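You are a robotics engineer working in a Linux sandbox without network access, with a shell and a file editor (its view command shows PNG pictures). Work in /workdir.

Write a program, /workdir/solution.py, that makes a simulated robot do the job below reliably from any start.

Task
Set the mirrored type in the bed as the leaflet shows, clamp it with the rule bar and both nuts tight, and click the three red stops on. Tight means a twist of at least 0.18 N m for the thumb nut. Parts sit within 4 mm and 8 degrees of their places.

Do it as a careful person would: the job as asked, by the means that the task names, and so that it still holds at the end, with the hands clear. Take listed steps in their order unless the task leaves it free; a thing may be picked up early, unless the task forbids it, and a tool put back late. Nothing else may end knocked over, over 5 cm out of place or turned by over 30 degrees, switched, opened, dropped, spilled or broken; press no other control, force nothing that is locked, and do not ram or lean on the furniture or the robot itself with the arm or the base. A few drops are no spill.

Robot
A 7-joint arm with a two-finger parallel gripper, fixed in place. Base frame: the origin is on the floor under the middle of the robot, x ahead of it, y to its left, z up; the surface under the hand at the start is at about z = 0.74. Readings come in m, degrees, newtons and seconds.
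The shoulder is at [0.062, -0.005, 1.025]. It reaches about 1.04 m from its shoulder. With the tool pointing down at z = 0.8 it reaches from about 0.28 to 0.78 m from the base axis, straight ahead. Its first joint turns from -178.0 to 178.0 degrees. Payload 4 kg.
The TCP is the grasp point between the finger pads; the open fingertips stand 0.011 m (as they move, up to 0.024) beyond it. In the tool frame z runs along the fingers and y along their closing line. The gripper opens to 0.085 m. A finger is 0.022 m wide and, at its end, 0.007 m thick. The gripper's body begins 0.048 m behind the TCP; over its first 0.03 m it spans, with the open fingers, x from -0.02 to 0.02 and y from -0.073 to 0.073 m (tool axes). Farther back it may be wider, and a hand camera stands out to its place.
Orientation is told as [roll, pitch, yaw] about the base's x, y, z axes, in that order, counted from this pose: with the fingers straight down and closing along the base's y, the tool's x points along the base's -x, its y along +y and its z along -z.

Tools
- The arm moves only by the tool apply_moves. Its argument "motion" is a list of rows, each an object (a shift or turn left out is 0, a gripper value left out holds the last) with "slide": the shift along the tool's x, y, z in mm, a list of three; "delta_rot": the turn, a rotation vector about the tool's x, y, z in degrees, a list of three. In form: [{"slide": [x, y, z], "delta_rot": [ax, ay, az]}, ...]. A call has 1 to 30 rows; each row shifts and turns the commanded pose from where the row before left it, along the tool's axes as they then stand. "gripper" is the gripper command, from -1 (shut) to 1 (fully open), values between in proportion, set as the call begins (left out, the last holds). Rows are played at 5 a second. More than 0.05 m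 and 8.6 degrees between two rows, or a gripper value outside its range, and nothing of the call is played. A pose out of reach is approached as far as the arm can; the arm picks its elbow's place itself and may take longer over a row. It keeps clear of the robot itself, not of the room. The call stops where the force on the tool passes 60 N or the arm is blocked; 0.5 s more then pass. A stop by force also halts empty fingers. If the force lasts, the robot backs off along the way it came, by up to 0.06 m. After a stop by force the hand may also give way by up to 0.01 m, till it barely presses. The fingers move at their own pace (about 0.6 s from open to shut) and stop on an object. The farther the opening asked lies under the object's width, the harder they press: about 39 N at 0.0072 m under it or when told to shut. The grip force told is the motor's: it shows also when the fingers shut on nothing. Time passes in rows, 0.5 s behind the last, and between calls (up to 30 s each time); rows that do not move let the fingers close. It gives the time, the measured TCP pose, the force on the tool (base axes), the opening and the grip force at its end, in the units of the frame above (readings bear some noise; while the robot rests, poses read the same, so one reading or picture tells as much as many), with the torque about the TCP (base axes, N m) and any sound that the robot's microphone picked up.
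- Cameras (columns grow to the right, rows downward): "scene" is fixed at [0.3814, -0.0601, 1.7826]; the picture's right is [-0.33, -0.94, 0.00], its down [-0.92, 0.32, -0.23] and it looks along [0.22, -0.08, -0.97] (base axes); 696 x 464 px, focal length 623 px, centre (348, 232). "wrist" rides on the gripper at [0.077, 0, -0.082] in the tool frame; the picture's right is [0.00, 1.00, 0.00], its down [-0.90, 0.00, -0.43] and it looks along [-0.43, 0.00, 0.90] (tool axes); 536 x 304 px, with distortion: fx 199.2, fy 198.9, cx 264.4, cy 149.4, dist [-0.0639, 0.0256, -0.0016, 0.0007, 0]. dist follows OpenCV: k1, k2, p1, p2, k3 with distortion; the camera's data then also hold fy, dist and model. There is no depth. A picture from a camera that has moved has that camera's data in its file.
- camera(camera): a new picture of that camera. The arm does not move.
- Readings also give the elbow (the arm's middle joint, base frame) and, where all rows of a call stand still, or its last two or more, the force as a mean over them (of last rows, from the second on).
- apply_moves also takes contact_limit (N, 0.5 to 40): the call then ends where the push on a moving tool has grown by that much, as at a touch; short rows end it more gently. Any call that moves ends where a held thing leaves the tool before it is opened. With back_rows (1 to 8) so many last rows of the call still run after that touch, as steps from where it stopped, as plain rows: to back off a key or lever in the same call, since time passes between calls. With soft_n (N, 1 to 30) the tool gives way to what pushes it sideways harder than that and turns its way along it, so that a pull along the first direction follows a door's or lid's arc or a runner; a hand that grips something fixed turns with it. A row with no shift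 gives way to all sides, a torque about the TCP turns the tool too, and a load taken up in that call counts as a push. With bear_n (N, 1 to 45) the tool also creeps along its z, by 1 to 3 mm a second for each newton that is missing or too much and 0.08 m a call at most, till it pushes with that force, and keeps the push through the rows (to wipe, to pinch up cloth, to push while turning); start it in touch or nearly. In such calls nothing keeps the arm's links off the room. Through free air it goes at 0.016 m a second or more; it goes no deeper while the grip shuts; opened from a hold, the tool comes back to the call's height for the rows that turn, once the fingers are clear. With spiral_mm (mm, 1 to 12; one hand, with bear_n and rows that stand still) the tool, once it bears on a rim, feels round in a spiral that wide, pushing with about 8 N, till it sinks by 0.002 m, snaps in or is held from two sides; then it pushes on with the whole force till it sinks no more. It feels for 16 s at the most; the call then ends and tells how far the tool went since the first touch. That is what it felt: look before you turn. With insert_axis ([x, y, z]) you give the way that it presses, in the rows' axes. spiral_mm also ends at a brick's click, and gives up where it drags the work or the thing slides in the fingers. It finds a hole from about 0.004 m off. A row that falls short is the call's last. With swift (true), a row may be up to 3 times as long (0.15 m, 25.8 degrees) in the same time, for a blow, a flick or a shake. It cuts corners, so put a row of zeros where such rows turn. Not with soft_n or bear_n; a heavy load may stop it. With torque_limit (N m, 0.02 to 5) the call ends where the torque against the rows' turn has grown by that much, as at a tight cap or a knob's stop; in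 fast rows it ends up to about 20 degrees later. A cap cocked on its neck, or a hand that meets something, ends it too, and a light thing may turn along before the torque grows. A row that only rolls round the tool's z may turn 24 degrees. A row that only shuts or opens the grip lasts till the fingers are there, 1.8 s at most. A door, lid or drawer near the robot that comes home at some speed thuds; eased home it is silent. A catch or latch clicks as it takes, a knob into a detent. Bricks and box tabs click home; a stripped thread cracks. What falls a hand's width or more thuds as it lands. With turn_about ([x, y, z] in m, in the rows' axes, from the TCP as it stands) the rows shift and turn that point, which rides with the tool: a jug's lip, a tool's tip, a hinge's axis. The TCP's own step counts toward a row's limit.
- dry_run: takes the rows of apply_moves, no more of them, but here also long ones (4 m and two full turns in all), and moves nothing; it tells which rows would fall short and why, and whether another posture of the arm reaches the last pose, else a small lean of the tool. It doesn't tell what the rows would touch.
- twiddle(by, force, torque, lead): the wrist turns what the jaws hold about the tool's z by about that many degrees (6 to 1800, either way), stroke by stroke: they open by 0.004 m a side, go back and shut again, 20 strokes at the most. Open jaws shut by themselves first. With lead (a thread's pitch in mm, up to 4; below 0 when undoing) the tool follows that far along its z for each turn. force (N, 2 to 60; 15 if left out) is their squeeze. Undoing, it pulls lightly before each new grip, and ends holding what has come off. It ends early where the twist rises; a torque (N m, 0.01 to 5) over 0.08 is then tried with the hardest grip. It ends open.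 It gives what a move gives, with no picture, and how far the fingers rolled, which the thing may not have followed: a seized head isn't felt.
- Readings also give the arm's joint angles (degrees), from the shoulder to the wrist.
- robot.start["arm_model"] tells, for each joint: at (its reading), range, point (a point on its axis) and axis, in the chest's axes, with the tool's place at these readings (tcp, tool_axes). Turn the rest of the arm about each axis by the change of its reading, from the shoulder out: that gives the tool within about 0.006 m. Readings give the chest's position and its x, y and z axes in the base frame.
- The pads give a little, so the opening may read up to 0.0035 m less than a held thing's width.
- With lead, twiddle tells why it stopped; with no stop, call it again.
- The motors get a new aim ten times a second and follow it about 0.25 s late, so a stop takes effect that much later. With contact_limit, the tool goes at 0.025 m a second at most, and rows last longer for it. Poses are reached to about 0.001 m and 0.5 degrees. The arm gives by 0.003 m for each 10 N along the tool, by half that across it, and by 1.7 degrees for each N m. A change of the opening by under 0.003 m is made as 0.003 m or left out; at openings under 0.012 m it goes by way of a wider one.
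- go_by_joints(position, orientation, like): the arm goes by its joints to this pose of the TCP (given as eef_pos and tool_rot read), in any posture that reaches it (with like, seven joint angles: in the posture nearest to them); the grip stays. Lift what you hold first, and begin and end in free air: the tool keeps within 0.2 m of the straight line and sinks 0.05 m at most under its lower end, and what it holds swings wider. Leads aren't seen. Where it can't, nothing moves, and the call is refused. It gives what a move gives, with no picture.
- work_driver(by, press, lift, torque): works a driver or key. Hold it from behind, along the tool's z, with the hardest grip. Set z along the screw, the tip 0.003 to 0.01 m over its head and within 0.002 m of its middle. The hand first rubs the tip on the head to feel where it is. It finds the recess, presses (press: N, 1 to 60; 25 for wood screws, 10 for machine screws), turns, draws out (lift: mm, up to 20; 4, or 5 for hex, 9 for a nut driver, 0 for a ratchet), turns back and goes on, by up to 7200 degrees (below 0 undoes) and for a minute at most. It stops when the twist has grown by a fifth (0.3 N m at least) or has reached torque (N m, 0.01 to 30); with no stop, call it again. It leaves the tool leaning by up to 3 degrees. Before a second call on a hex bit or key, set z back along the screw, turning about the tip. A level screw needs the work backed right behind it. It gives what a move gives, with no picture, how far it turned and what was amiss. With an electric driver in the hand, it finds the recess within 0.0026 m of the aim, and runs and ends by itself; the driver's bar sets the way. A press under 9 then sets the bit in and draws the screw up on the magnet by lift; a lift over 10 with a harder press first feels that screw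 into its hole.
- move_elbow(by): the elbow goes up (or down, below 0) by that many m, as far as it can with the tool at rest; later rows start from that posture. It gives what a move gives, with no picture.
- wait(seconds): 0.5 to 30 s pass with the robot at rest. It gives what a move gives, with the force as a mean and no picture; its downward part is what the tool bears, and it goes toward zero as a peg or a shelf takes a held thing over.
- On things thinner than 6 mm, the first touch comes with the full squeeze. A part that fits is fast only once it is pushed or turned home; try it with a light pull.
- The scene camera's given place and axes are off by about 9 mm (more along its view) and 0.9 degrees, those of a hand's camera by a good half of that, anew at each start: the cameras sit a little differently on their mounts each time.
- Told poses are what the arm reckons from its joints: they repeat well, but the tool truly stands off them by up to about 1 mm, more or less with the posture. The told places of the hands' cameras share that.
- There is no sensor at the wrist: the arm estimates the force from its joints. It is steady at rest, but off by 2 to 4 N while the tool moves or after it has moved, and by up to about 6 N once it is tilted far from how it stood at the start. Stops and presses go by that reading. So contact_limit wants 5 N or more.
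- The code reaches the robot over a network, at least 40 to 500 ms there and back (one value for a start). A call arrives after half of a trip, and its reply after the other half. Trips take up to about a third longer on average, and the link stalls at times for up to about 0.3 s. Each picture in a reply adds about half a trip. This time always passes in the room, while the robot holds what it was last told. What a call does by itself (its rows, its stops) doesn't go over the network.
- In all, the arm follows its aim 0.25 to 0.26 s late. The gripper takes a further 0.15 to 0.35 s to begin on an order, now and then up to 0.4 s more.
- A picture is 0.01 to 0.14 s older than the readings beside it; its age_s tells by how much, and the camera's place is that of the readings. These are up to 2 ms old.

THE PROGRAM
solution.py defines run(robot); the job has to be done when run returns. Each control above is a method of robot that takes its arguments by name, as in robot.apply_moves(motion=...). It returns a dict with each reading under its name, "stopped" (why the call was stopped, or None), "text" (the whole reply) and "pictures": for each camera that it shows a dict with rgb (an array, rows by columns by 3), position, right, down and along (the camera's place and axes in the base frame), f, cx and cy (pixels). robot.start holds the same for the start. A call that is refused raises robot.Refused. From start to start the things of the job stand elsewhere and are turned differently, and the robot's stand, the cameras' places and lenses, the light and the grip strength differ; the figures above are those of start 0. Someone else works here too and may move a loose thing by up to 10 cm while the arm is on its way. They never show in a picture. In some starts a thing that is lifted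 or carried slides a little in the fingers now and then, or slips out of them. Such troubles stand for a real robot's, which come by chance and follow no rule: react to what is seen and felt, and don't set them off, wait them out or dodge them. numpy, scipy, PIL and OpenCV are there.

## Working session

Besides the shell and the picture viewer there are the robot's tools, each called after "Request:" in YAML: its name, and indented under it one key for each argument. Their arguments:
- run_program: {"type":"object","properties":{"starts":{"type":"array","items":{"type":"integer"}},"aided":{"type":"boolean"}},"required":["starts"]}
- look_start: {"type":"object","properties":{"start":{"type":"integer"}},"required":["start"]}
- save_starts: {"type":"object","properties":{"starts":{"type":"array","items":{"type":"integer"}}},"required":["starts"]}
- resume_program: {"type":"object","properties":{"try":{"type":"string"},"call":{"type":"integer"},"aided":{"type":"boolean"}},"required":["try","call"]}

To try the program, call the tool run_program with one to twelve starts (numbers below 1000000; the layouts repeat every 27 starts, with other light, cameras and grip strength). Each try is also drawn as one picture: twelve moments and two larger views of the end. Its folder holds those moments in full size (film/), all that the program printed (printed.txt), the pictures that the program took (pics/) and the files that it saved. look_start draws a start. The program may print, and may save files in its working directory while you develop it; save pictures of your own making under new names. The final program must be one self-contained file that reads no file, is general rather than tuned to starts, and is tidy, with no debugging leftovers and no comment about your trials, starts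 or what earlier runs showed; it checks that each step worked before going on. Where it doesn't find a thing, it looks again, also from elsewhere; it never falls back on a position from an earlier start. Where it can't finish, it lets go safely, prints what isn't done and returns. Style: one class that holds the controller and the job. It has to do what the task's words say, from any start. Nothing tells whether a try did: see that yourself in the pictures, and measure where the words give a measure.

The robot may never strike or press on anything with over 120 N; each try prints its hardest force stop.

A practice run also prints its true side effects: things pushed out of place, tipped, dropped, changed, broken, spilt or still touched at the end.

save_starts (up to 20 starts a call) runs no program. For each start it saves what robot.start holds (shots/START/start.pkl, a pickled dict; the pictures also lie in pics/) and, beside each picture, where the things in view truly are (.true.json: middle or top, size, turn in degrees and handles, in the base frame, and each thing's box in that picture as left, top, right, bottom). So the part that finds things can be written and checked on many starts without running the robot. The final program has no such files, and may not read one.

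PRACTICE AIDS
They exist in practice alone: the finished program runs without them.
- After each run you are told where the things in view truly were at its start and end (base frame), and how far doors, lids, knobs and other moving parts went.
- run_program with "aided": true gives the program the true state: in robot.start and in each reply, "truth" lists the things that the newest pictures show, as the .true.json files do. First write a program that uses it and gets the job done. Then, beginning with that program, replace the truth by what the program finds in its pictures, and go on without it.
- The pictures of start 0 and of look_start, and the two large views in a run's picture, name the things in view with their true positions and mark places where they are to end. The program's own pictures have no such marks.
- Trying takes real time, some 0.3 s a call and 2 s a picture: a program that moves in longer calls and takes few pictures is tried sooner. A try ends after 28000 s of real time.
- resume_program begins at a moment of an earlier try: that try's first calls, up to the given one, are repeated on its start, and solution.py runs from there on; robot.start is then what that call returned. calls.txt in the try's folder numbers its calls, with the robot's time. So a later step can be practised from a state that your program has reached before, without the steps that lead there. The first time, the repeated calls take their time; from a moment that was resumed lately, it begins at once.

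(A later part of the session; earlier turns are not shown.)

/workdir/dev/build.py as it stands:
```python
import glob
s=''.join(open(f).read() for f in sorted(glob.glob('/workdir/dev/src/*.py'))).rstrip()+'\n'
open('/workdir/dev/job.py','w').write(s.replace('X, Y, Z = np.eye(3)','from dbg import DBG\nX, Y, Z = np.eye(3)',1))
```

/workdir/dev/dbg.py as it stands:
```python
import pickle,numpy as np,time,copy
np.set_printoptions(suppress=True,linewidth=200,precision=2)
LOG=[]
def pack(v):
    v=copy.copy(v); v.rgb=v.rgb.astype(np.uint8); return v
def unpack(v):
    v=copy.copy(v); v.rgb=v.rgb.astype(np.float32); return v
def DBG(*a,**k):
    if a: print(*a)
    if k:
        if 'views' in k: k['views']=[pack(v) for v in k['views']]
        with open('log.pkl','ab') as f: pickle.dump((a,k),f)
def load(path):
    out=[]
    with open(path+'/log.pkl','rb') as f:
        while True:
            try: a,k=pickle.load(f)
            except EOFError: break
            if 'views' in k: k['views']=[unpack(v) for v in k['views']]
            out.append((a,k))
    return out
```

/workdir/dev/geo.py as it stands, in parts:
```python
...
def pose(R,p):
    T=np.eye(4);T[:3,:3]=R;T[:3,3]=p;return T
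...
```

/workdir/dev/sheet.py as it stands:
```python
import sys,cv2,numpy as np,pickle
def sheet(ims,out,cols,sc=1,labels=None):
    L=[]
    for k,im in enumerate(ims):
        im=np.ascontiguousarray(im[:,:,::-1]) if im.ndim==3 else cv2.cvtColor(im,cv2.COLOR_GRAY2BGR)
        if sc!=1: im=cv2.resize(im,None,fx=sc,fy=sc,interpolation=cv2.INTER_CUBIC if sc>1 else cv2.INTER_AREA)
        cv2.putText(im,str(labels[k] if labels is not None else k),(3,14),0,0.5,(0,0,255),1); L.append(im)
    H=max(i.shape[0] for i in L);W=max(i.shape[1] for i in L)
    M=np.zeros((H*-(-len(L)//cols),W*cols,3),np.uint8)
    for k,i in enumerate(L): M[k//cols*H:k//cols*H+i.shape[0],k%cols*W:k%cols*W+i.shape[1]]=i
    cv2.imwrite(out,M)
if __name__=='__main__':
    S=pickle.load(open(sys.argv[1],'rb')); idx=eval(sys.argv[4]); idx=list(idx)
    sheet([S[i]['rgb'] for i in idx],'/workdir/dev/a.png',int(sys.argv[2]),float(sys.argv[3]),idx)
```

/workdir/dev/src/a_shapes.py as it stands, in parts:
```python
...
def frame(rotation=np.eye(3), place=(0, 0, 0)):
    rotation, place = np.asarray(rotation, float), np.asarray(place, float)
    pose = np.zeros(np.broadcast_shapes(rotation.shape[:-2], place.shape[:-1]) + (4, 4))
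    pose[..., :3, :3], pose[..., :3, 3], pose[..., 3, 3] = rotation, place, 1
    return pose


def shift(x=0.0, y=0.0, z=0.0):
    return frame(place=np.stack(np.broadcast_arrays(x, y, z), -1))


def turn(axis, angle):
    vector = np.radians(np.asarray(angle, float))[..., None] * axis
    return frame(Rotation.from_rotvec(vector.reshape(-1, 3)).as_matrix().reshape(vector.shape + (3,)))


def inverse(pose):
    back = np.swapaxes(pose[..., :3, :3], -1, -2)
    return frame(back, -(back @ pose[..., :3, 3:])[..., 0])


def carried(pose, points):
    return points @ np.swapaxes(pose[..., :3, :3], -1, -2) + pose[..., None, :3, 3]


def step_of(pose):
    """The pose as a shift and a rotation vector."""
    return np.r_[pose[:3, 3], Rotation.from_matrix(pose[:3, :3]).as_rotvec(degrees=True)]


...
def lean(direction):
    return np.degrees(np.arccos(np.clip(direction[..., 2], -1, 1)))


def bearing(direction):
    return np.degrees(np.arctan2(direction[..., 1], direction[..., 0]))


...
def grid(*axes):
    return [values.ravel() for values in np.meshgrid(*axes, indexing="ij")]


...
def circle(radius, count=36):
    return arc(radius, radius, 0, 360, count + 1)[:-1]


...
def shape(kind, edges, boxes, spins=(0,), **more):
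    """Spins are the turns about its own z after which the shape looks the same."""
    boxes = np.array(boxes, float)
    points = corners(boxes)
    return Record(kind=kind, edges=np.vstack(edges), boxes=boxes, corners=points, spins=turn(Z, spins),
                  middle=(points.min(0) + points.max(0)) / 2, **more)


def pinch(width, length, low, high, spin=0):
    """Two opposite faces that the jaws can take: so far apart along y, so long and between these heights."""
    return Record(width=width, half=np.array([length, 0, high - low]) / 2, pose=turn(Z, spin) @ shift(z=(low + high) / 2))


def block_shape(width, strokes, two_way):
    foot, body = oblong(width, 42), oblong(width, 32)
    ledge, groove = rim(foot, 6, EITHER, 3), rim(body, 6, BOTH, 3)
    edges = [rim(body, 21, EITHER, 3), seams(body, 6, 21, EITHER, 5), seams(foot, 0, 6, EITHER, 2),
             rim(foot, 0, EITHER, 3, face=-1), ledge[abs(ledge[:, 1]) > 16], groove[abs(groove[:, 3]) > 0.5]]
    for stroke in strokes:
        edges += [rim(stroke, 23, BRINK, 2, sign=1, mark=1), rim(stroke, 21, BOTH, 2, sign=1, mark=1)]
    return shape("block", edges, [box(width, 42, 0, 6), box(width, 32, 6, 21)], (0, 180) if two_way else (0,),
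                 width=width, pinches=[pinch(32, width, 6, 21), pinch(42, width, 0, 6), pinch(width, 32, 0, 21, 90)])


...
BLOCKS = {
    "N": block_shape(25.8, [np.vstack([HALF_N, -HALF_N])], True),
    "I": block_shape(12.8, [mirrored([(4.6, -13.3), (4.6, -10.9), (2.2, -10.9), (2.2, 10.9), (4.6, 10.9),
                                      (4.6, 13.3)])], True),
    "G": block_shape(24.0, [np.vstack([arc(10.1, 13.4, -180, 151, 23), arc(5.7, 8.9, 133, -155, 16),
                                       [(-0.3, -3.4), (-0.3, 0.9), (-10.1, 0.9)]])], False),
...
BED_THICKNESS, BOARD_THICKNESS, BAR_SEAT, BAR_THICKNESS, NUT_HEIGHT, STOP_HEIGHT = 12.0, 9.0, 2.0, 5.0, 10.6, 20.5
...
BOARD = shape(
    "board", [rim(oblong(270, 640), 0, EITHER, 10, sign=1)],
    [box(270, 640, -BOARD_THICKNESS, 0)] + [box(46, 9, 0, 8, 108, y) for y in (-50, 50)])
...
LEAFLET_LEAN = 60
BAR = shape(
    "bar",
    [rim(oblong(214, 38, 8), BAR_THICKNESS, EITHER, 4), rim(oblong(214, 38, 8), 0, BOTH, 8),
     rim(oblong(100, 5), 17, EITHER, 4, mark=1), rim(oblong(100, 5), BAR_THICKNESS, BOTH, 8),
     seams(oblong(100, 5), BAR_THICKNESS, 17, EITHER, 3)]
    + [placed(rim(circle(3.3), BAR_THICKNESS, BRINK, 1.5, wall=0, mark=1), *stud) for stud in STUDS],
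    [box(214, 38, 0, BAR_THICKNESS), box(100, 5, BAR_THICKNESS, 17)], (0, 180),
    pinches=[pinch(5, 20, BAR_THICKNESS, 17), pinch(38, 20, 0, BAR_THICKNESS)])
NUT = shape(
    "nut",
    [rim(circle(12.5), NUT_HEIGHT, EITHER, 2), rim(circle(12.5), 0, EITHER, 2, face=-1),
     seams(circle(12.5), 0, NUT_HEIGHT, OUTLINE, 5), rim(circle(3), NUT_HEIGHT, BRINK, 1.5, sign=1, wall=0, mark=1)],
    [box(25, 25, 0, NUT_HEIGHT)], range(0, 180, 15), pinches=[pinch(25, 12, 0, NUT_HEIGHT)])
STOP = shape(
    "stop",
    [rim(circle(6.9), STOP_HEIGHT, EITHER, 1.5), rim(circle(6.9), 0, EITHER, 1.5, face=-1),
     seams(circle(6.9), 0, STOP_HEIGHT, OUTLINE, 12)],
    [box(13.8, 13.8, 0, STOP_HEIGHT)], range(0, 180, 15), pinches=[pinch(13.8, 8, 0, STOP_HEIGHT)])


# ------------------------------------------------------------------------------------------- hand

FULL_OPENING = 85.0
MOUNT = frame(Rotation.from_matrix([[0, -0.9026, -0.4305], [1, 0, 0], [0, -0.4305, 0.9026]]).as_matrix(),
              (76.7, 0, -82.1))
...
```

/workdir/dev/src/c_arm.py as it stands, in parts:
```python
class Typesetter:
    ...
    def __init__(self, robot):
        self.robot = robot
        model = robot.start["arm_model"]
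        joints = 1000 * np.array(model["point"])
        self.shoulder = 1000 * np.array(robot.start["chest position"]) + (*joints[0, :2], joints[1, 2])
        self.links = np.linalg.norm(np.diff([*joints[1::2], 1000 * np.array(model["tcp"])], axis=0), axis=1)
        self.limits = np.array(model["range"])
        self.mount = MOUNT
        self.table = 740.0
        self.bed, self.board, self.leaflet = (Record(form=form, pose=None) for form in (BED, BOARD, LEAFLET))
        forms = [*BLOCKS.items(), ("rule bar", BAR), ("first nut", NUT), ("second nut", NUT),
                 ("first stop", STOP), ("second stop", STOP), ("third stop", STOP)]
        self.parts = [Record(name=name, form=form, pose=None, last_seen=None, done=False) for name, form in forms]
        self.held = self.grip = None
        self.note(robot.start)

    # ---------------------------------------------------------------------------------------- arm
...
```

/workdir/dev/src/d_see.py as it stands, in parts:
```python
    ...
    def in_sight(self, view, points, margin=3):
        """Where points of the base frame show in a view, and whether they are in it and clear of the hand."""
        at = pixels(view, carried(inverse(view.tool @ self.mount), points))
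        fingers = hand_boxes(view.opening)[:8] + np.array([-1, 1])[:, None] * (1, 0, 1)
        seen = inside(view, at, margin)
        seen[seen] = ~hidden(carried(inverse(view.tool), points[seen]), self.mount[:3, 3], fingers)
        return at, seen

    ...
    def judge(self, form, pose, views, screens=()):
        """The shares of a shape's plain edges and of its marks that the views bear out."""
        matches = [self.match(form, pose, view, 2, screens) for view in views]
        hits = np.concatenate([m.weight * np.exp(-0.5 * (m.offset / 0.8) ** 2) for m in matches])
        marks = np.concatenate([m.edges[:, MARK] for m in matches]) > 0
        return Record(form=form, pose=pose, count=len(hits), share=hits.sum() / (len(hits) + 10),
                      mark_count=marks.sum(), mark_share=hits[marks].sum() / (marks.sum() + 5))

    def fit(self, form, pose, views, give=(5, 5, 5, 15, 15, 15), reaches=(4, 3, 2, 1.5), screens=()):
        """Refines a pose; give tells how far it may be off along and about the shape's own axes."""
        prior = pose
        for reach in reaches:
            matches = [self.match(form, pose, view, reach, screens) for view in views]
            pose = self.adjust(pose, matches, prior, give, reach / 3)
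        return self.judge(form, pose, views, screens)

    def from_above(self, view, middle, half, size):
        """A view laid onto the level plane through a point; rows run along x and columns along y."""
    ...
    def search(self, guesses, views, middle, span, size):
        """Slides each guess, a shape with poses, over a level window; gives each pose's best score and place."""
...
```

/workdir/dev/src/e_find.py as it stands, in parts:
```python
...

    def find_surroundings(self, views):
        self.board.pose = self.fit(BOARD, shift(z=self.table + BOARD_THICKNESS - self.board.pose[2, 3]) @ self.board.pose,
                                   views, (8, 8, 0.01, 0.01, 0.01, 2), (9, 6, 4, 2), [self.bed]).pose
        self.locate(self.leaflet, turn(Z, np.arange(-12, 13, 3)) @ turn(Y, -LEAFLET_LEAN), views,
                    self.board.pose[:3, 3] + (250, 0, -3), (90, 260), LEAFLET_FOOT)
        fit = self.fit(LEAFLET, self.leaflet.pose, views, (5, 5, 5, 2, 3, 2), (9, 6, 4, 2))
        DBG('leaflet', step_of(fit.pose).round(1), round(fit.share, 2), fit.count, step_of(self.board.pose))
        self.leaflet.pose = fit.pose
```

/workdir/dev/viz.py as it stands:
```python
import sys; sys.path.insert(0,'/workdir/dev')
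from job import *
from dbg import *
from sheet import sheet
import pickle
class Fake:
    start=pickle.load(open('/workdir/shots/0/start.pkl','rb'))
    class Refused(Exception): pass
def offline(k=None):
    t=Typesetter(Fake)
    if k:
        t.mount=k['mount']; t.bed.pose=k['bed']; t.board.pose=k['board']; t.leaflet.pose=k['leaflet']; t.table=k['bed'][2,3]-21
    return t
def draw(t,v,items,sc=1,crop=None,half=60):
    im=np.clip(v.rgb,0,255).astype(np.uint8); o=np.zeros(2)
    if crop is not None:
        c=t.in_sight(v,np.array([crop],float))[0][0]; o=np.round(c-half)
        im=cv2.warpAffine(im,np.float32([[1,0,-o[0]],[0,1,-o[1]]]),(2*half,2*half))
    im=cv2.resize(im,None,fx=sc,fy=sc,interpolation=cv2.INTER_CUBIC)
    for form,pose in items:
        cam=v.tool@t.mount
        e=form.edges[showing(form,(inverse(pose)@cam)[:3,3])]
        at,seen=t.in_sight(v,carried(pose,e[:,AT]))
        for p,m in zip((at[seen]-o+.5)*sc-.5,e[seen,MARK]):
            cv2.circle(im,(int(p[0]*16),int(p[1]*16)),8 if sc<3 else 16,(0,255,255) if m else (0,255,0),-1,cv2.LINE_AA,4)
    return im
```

View /workdir/dev/a.png

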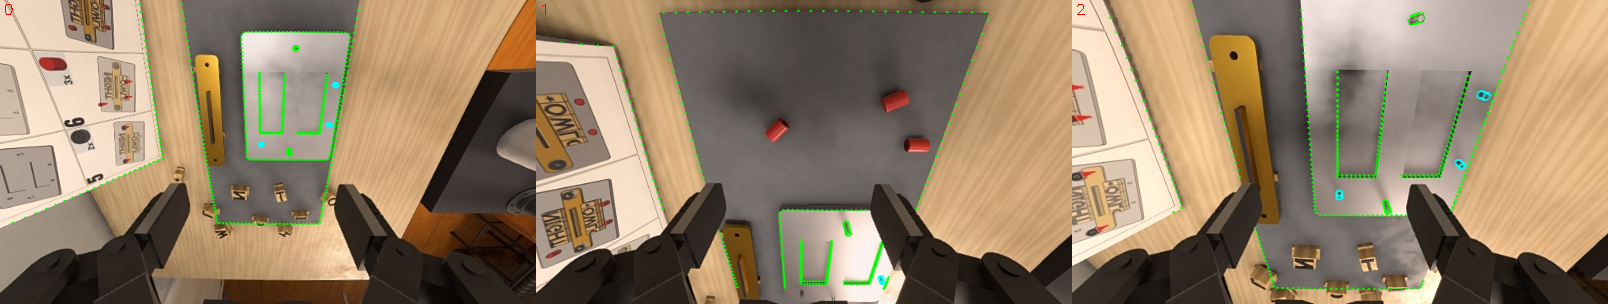

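```bash
cd /workdir/dev; cat > t2.py <<'E'
from viz import *
def clutter(t,views,middle,half,size=1.5):
    maps=[];ws=[]
    half=(np.array(half)/size).astype(int)
    x,y=np.meshgrid(*[middle[k]+size*np.arange(-half[k],half[k]+1) for k in (0,1)],indexing='ij')
    for v in views:
        patch,known=t.from_above(v,middle,half,size)
        lg=np.log(cv2.GaussianBlur(patch,(0,0),0.7)+40)
        r,c=(cv2.Sobel(lg,cv2.CV_32F,*o)/8 for o in ((0,1),(1,0)))
        rr,rc,cc=(r*r).mean(2),(r*c).mean(2),(c*c).mean(2)
        w=(rr+cc)/((rr+cc)**2+0.03**4)*known
        rr,rc,cc=[cv2.GaussianBlur(a*w,(0,0),7/size) for a in (rr,rc,cc)]
        lam=(rr+cc)/2-np.hypot((rr-cc)/2,rc)
        eye=(v.tool@t.mount)[:3,3]
        h=eye[2]-middle[2]; d2=(x-eye[0])**2+(y-eye[1])**2+h*h
        wt=cv2.GaussianBlur(known.astype(np.float32),(0,0),7/size)**4*(h*h/d2)**2
        maps.append(lam*wt); ws.append(wt)
    return sum(maps)/(sum(ws)+0.05)
if __name__=='__main__':
    L=load('../runs/008_start0'); k=L[-1][1]; t=offline(k)
    t0=time.time(); m=clutter(t,k['views'],np.array([640,-75,t.table+16]),(300,520)); print(time.time()-t0,m.max())
    im=cv2.applyColorMap(np.clip(np.sqrt(np.maximum(m,0))*500,0,255).astype(np.uint8),cv2.COLORMAP_TURBO)
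    for T in k['truth']:
        c=(np.array(T['centre'][:2])*1000-(640,-75))/1.5+(200,346); cv2.circle(im,(int(c[1]),int(c[0])),2,(255,255,255),-1)
    cv2.imwrite('a.png',cv2.resize(im,None,fx=1.5,fy=1.5))
E
python t2.py
```

```text
0.8452174663543701 0.38232552641056805
```

View /workdir/dev/a.png

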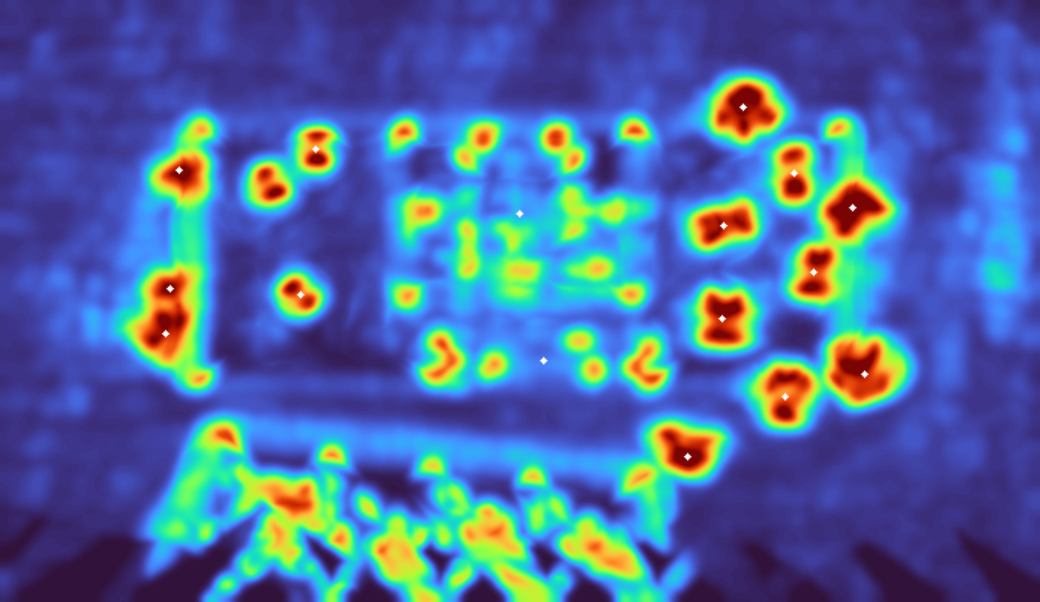

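```bash
cd /workdir/dev; python - <<'E'
p='/workdir/dev/src/a_shapes.py'; s=open(p).read()
s=s.replace('''pinch(width, 32, 0, 21, 90)])''','''pinch(width, 32, 0, 21, 90)],
                 rests=[frame(), turn(Y, 90), turn(Y, -90), turn(X, 108.4), turn(X, -108.4), turn(Y, 180)])''')
s=s.replace('''pinch(38, 20, 0, BAR_THICKNESS)])''','''pinch(38, 20, 0, BAR_THICKNESS)], rests=[frame()])''')
s=s.replace('''pinches=[pinch(25, 12, 0, NUT_HEIGHT)])''','''pinches=[pinch(25, 12, 0, NUT_HEIGHT)],
    rests=[frame(), turn(Y, 90)])''')
s=s.replace('''pinches=[pinch(13.8, 8, 0, STOP_HEIGHT)])''','''pinches=[pinch(13.8, 8, 0, STOP_HEIGHT)],
    rests=[frame(), turn(Y, 90), turn(Y, -90)])''')
s=s.replace('''

# ------------------------------------------------------------------------------------------- hand
''','''

def middle_of(form, pose):
    return carried(pose, form.middle[None])[..., 0, :]


def laid(form, turns, x, y, level):
    """The turned shape with its middle over a spot and its lowest point on a level."""
    poses = turns @ shift(*-form.middle)
    return shift(x, y, level - carried(poses, form.corners)[..., 2].min(-1)) @ poses


# ------------------------------------------------------------------------------------------- hand
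''')
open(p,'w').write(s)

p='/workdir/dev/src/d_see.py'; s=open(p).read()
s=s.replace('''        return Record(form=form, pose=pose, count=len(hits), share=hits.sum() / (len(hits) + 10),
                      mark_count=marks.sum(), mark_share=hits[marks].sum() / (marks.sum() + 5))''',
'''        return Record(form=form, pose=pose, count=len(hits), share=hits.sum() / (len(hits) + 10),
                      mark_count=marks.sum(), mark_share=hits[marks].sum() / (marks.sum() + 5),
                      proof=(hits - 0.25).sum() / np.sqrt(len(hits) + 10))''')
open(p,'w').write(s)

p='/workdir/dev/src/e_find.py'; s=open(p).read()
s=s.replace("np.arange(-12, 13, 3)) @ turn(Y, -LEAFLET_LEAN)","np.arange(-21, 22, 3)) @ turn(Y, -LEAFLET_LEAN)")
s=s.replace('''self.fit(BOARD, shift(z=self.table + BOARD_THICKNESS - self.board.pose[2, 3]) @ self.board.pose,
                                   views, (8, 8, 0.01, 0.01, 0.01, 2), (9, 6, 4, 2), [self.bed]).pose''','''self.fit(BOARD, level, views, (8, 8, 0.01, 0.01, 0.01, 2), (9, 6, 4, 2), [self.bed]).pose''')
s=s.replace('''    def find_surroundings(self, views):
''','''    def find_surroundings(self, views):
        level = shift(*self.board.pose[:2, 3], self.table + BOARD_THICKNESS) @ turn(Z, bearing(self.board.pose[:3, 0]))
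''')
s+='''    def level_at(self, points):
        """The height of the table, the board or the bed under each point."""
        levels = np.full(points.shape[:-1], self.table)
        for thing in (self.board, self.bed):
            over = (abs(carried(inverse(thing.pose), points)[..., :2]) < thing.form.boxes[0, 1, :2]).all(-1)
            levels = np.where(over, thing.pose[2, 3], levels)
        return levels

    def mosaic(self, views, middle, half):
        """Maps a level window: gives its points, its colours, and how much edges of all directions crowd there."""
        steps = (np.array(half) / 1.5).astype(int)
        points = middle + 1.5 * np.dstack(np.meshgrid(*[np.arange(-n, n + 1) for n in steps], [0], indexing="ij"))
        colour = crowd = total = 0
        for view in views:
            patch, known = self.from_above(view, middle, steps, 1.5)
            shade = np.log(cv2.GaussianBlur(patch, (0, 0), 0.7) + 40)
            rows, columns = (cv2.Sobel(shade, cv2.CV_32F, *order) / 8 for order in ((0, 1), (1, 0)))
            a, b, c = (rows * rows).mean(2), (rows * columns).mean(2), (columns * columns).mean(2)
            sharp = known * (a + c) / ((a + c) ** 2 + 0.03 ** 4)
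            a, b, c, seen = (cv2.GaussianBlur(np.float32(m), (0, 0), 4.7) for m in (a * sharp, b * sharp, c * sharp, known))
            ray = points - (view.tool @ self.mount)[:3, 3]
            weight = known * seen ** 4 * (ray[..., 2] ** 2 / (ray ** 2).sum(-1)) ** 2
            crowd += weight * ((a + c) / 2 - np.hypot((a - c) / 2, b))
            colour, total = colour + weight[..., None] * patch, total + weight
        total = total + 0.05
        free = carried(inverse(self.leaflet.pose), points)
        free = (free[..., 2] > 12) | (abs(free[..., 1]) > 230)
        return points, free[..., None] * colour / total[..., None], free * crowd / total

    def best_views(self, views, point, count=4):
        """The views that show a point largest, spread over several sides."""
        round_it = point + 22 * np.array([X, Y, -X, -Y])
        rays = np.array([(view.tool @ self.mount)[:3, 3] - point for view in views])
        distance = np.linalg.norm(rays, axis=1)
        worth = np.array([self.in_sight(view, round_it)[1].mean() ** 3 for view in views]) / distance ** 2
        chosen = []
        while len(chosen) < count and worth.max() > 1e-6:
            chosen.append(worth.argmax())
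            worth = worth * np.clip(np.linalg.norm(rays / distance[:, None] - rays[chosen[-1]] / distance[chosen[-1]], axis=1), 0, 0.7)
        return [views[k] for k in chosen]

    def ways_to_lie(self, form, point):
        """The poses in which a part may rest over a point: flat on each level there, or tilted over a step."""
        ring = np.c_[circle(24, 24), np.zeros(24)]
        levels = self.level_at(point + ring)
        yaws = turn(Z, np.arange(0, 180 if len(form.spins) > 1 else 360, 7.5))
        turns = np.concatenate([rest[None] if len(form.spins) > 2 and rest[2, 2] > 0.9 else
                                (yaws if rest[2, 2] > 0.9 else turn(Z, np.arange(0, 360, 10))) @ rest
                                for rest in form.rests[:3 if self.untouched else None]])
        poses = [laid(form, turns, *point[:2], level) for level in np.unique(levels)]
        uphill = (levels - levels.mean()) @ ring
        if np.ptp(levels) > 1 and uphill.any():
            axis = np.cross(uphill / np.linalg.norm(uphill), Z)
            poses += [laid(form, turn(axis, tilt) @ turns, *point[:2], levels.min() + (form.kind == "nut") * 0.1 * tilt)
                      for tilt in (14, 26, 38)]
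        return np.concatenate(poses)

    def identify(self, forms, point, views, span=16):
        """Fits each of the shapes to whatever lies near a point; gives the fits, the best first."""
        middle = np.r_[point[:2], self.level_at(point[None])[0] + 13]
        views = self.best_views(views, middle)
        if not views:
            return []
        results = self.search([(form, self.ways_to_lie(form, middle)) for form in forms], views, middle, (span, span), 2)
        best = max(scores.max() for scores, _ in results)
        fits = []
        for form, (scores, poses) in zip(forms, results):
            tried = []
            for k in np.argsort(-scores)[:30]:
                if len(tried) < (4 if scores[k] > 0.85 * best else 1) and scores[k] > 0.55 * best and all(
                        np.linalg.norm(step_of(inverse(pose) @ poses[k])) > 25 for pose in tried):
                    tried.append(poses[k])
            fits += [self.fit(form, pose, views) for pose in tried]
        return sorted(fits, key=lambda fit: -fit.proof)

    def find_bar(self, views, points, colour):
        """Looks for the bar where a strip of its size is yellowest."""
        yellow = np.float32(np.log((colour[::2, ::2, 1] + 15) / (colour[::2, ::2, 2] + 15)))
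        yellow = np.clip(yellow - np.percentile(yellow, 80), 0, 0.5)
        across, along = np.mgrid[-36:37, -36:37] * 3
        strips = [np.float32((abs(across * np.cos(a) + along * np.sin(a)) < 105) & (abs(along * np.cos(a) - across * np.sin(a)) < 17))
                  for a in np.radians(np.arange(0, 180, 4))]
        scores = np.array([cv2.filter2D(yellow, -1, strip / strip.sum(), borderType=cv2.BORDER_CONSTANT) for strip in strips])
        step, row, column = np.unravel_index(scores.argmax(), scores.shape)
        point = points[2 * row, 2 * column]
        yaws, rolls, pitches = grid(4 * step + np.arange(-6, 7, 1.5), np.arange(-40, 41, 10), (-3, 0, 3))
        turns = turn(Z, yaws) @ turn(Y, pitches) @ turn(X, rolls)
        poses = np.concatenate([laid(BAR, turns, *point[:2], self.table + rise) for rise in (0, BOARD_THICKNESS, 17)])
        views = [view for end in (-70, 70) for view in self.best_views(views, point + end * turn(Z, 4 * step)[:3, 0], 3)]
        (scores, poses), = self.search([(BAR, poses)], views, point, (20, 20), 2.5)
        fits = [self.fit(BAR, poses[k], views, (8, 5, 5, 15, 4, 4), (5, 4, 3, 2, 1.5)) for k in np.argsort(-scores)[:6]]
        return max(fits, key=lambda fit: fit.proof)

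'''
s=s.replace("points = middle + 1.5 * np.dstack(np.meshgrid(*[np.arange(-n, n + 1) for n in steps], [0], indexing=\"ij\"))","points = middle + 1.5 * np.dstack(np.meshgrid(*[np.arange(-n, n + 1) for n in (*steps, 0)], indexing=\"ij\"))")
open(p,'w').write(s)
p='/workdir/dev/src/c_arm.py'; s=open(p).read()
s=s.replace("        self.held = self.grip = None\n","        self.held = self.grip = None\n        self.untouched = True\n")
open(p,'w').write(s)
E
cat >> viz.py <<'E'
NAME={id(f):n for n,f in BLOCKS.items()}; NAME.update({id(BAR):'bar',id(NUT):'nut',id(STOP):'stop'})
def desc(f):
    return '%s %s y%.0f t%.0f p%.1f s%.2f m%.2f n%d'%(NAME[id(f.form)],middle_of(f.form,f.pose).round(1),bearing(f.pose[:3,0]),lean(f.pose[:3,2]),f.proof,f.share,f.mark_share,f.count)
E
python build.py; cat > t3.py <<'E'
from viz import *
L=load('../runs/008_start0'); k=L[-1][1]; t=offline(k); V=k['views']
t.find_surroundings(L[0][1]['views']+V)
t0=time.time(); P,C,M=t.mosaic(V,np.array([640,-75,t.table+16]),(300,520)); print(time.time()-t0)
f=t.find_bar(V,P,C); print(desc(f),time.time()-t0)
for T in k['truth'][1:]:
    if 'bar' in T['name']: print(T); continue
    c=np.array(T['centre'])*1000+(5,-7,0); t0=time.time()
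    F=t.identify([*BLOCKS.values(),NUT,STOP],c,V)
    print(T['name'],T['centre'],T['yaw'],T['tilt'],'%.1fs'%(time.time()-t0),len(F)); print('     ',' | '.join(desc(f) for f in F[:3]))
E
python t3.py
```

```text
locate leaflet [ 803.1 -162.3  744.5   -3.3  -60.    -5.7] 0.89 231
leaflet [ 803.1 -162.3  744.5   -3.3  -59.7   -5.7] 0.89 253 [592.82 -75.12 748.82   0.     0.    -0.1 ]
1.1341426372528076
bar [699.9 -51.2 765. ] y88 t0 p18.2 s0.78 m0.83 n1169 3.5071303844451904
letter n block [0.658, 0.128, 0.761] -95.0 0 0.8s 3
      N [657.8 127.8 759.7] y85 t1 p14.0 s0.75 m0.84 n761 | H [657.7 127.7 759.7] y86 t1 p11.5 s0.67 m0.66 n715 | W [657.7 124.5 758.9] y-95 t2 p5.8 s0.44 m0.35 n870
letter i block [0.513, 0.2, 0.761] -90.0 0 1.0s 8
      I [513.2 200.4 760.2] y90 t0 p12.3 s0.81 m0.88 n465 | moon [513.2 200.1 760.2] y-90 t1 p7.0 s0.58 m0.23 n413 | L [513.5 197.3 760.7] y-90 t1 p5.5 s0.48 m0.41 n511
letter g block [0.673, -0.429, 0.752] 68.0 90 0.9s 14
      G [ 673.  -428.2  751.7] y-91 t89 p9.7 s0.75 m0.67 n358 | G [ 673.  -428.2  751.8] y89 t89 p9.2 s0.72 m0.53 n361 | H [ 673.  -428.   751.4] y-45 t90 p8.7 s0.69 m0.50 n370
letter h block [0.548, 0.259, 0.757] -144.0 15 3.3s 2
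      H [548.1 258.8 756.4] y36 t15 p13.7 s0.77 m0.85 n683 | N [548.1 258.8 756.3] y36 t15 p10.3 s0.63 m0.56 n722
letter t block [0.565, 0.13, 0.761] -166.0 0 1.1s 8
      T [564.7 130.  759.7] y-166 t1 p13.0 s0.80 m0.90 n551 | N [564.9 127.9 760.4] y-129 t95 p7.8 s0.56 m0.56 n615 | O [563.9 131.9 759.9] y-15 t95 p7.1 s0.53 m0.51 n619
star block [0.796, 0.093, 0.752] 166.0 0 0.7s 6
      star [795.3  92.6 750. ] y166 t0 p9.7 s0.76 m0.79 n340 | moon [794.5  92.7 749.9] y-14 t1 p6.9 s0.61 m0.31 n352 | I [793.9  92.9 749.9] y165 t1 p6.6 s0.58 m0.31 n382
letter o block [0.447, 0.149, 0.758] 55.0 16 2.5s 2
      O [447.1 149.6 757. ] y55 t16 p10.4 s0.71 m0.84 n487 | G [447.5 150.4 757. ] y54 t16 p7.2 s0.57 m0.59 n473
letter w block [0.714, 0.27, 0.752] -69.0 0 2.4s 2
      W [713.7 269.3 750.9] y-70 t0 p12.8 s0.75 m0.81 n634 | N [714.6 270.5 751. ] y123 t1 p5.4 s0.47 m0.51 n558
letter l block [0.736, 0.191, 0.758] 87.0 21 3.2s 3
      L [735.7 190.7 757.5] y86 t21 p10.5 s0.70 m0.82 n534 | I [734.6 194.8 758.5] y87 t24 p5.1 s0.48 m0.68 n479 | T [736.2 194.9 756.9] y-90 t23 p5.0 s0.46 m0.63 n559
moon block [0.612, 0.22, 0.761] 80.0 0 0.9s 5
      moon [612.  219.9 759.7] y80 t1 p12.0 s0.80 m0.88 n460 | I [612.  220.1 759.3] y80 t1 p6.8 s0.55 m0.24 n499 | star [612.2 221.  759.5] y80 t1 p5.9 s0.52 m0.20 n444
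{'name': 'brass rule bar', 'centre': [0.7, -0.051, 0.766], 'size': [0.214, 0.038, 0.017], 'yaw': 88.0, 'tilt': 0, 'foot_top_z': [0.757, 0.774]}
thumb nut [0.51, -0.415, 0.745] 35.0 0 0.7s 1
      nut [ 509.6 -415.2  745.6] y-0 t0 p10.2 s0.86 m0.82 n265
thumb nut [0.629, -0.424, 0.745] -3.0 0 0.7s 1
      nut [ 628.6 -424.1  745.4] y-1 t0 p11.2 s0.86 m0.81 n321
lay stop [0.634, -0.294, 0.756] 135.0 90 0.9s 5
      stop [ 634.  -294.3  755.8] y150 t90 p9.7 s0.84 m0.00 n254 | stop [ 634.  -294.3  755.8] y-54 t90 p9.6 s0.84 m0.00 n253 | stop [ 634.  -294.3  755.8] y95 t90 p9.6 s0.83 m0.00 n253
lay stop [0.489, -0.278, 0.756] 88.0 89 0.7s 5
      stop [ 489.2 -277.4  755.7] y114 t92 p8.2 s0.80 m0.00 n202 | stop [ 489.2 -277.4  755.7] y113 t88 p8.1 s0.80 m0.00 n202 | stop [ 489.2 -277.3  755.7] y65 t88 p8.1 s0.80 m0.00 n202
```

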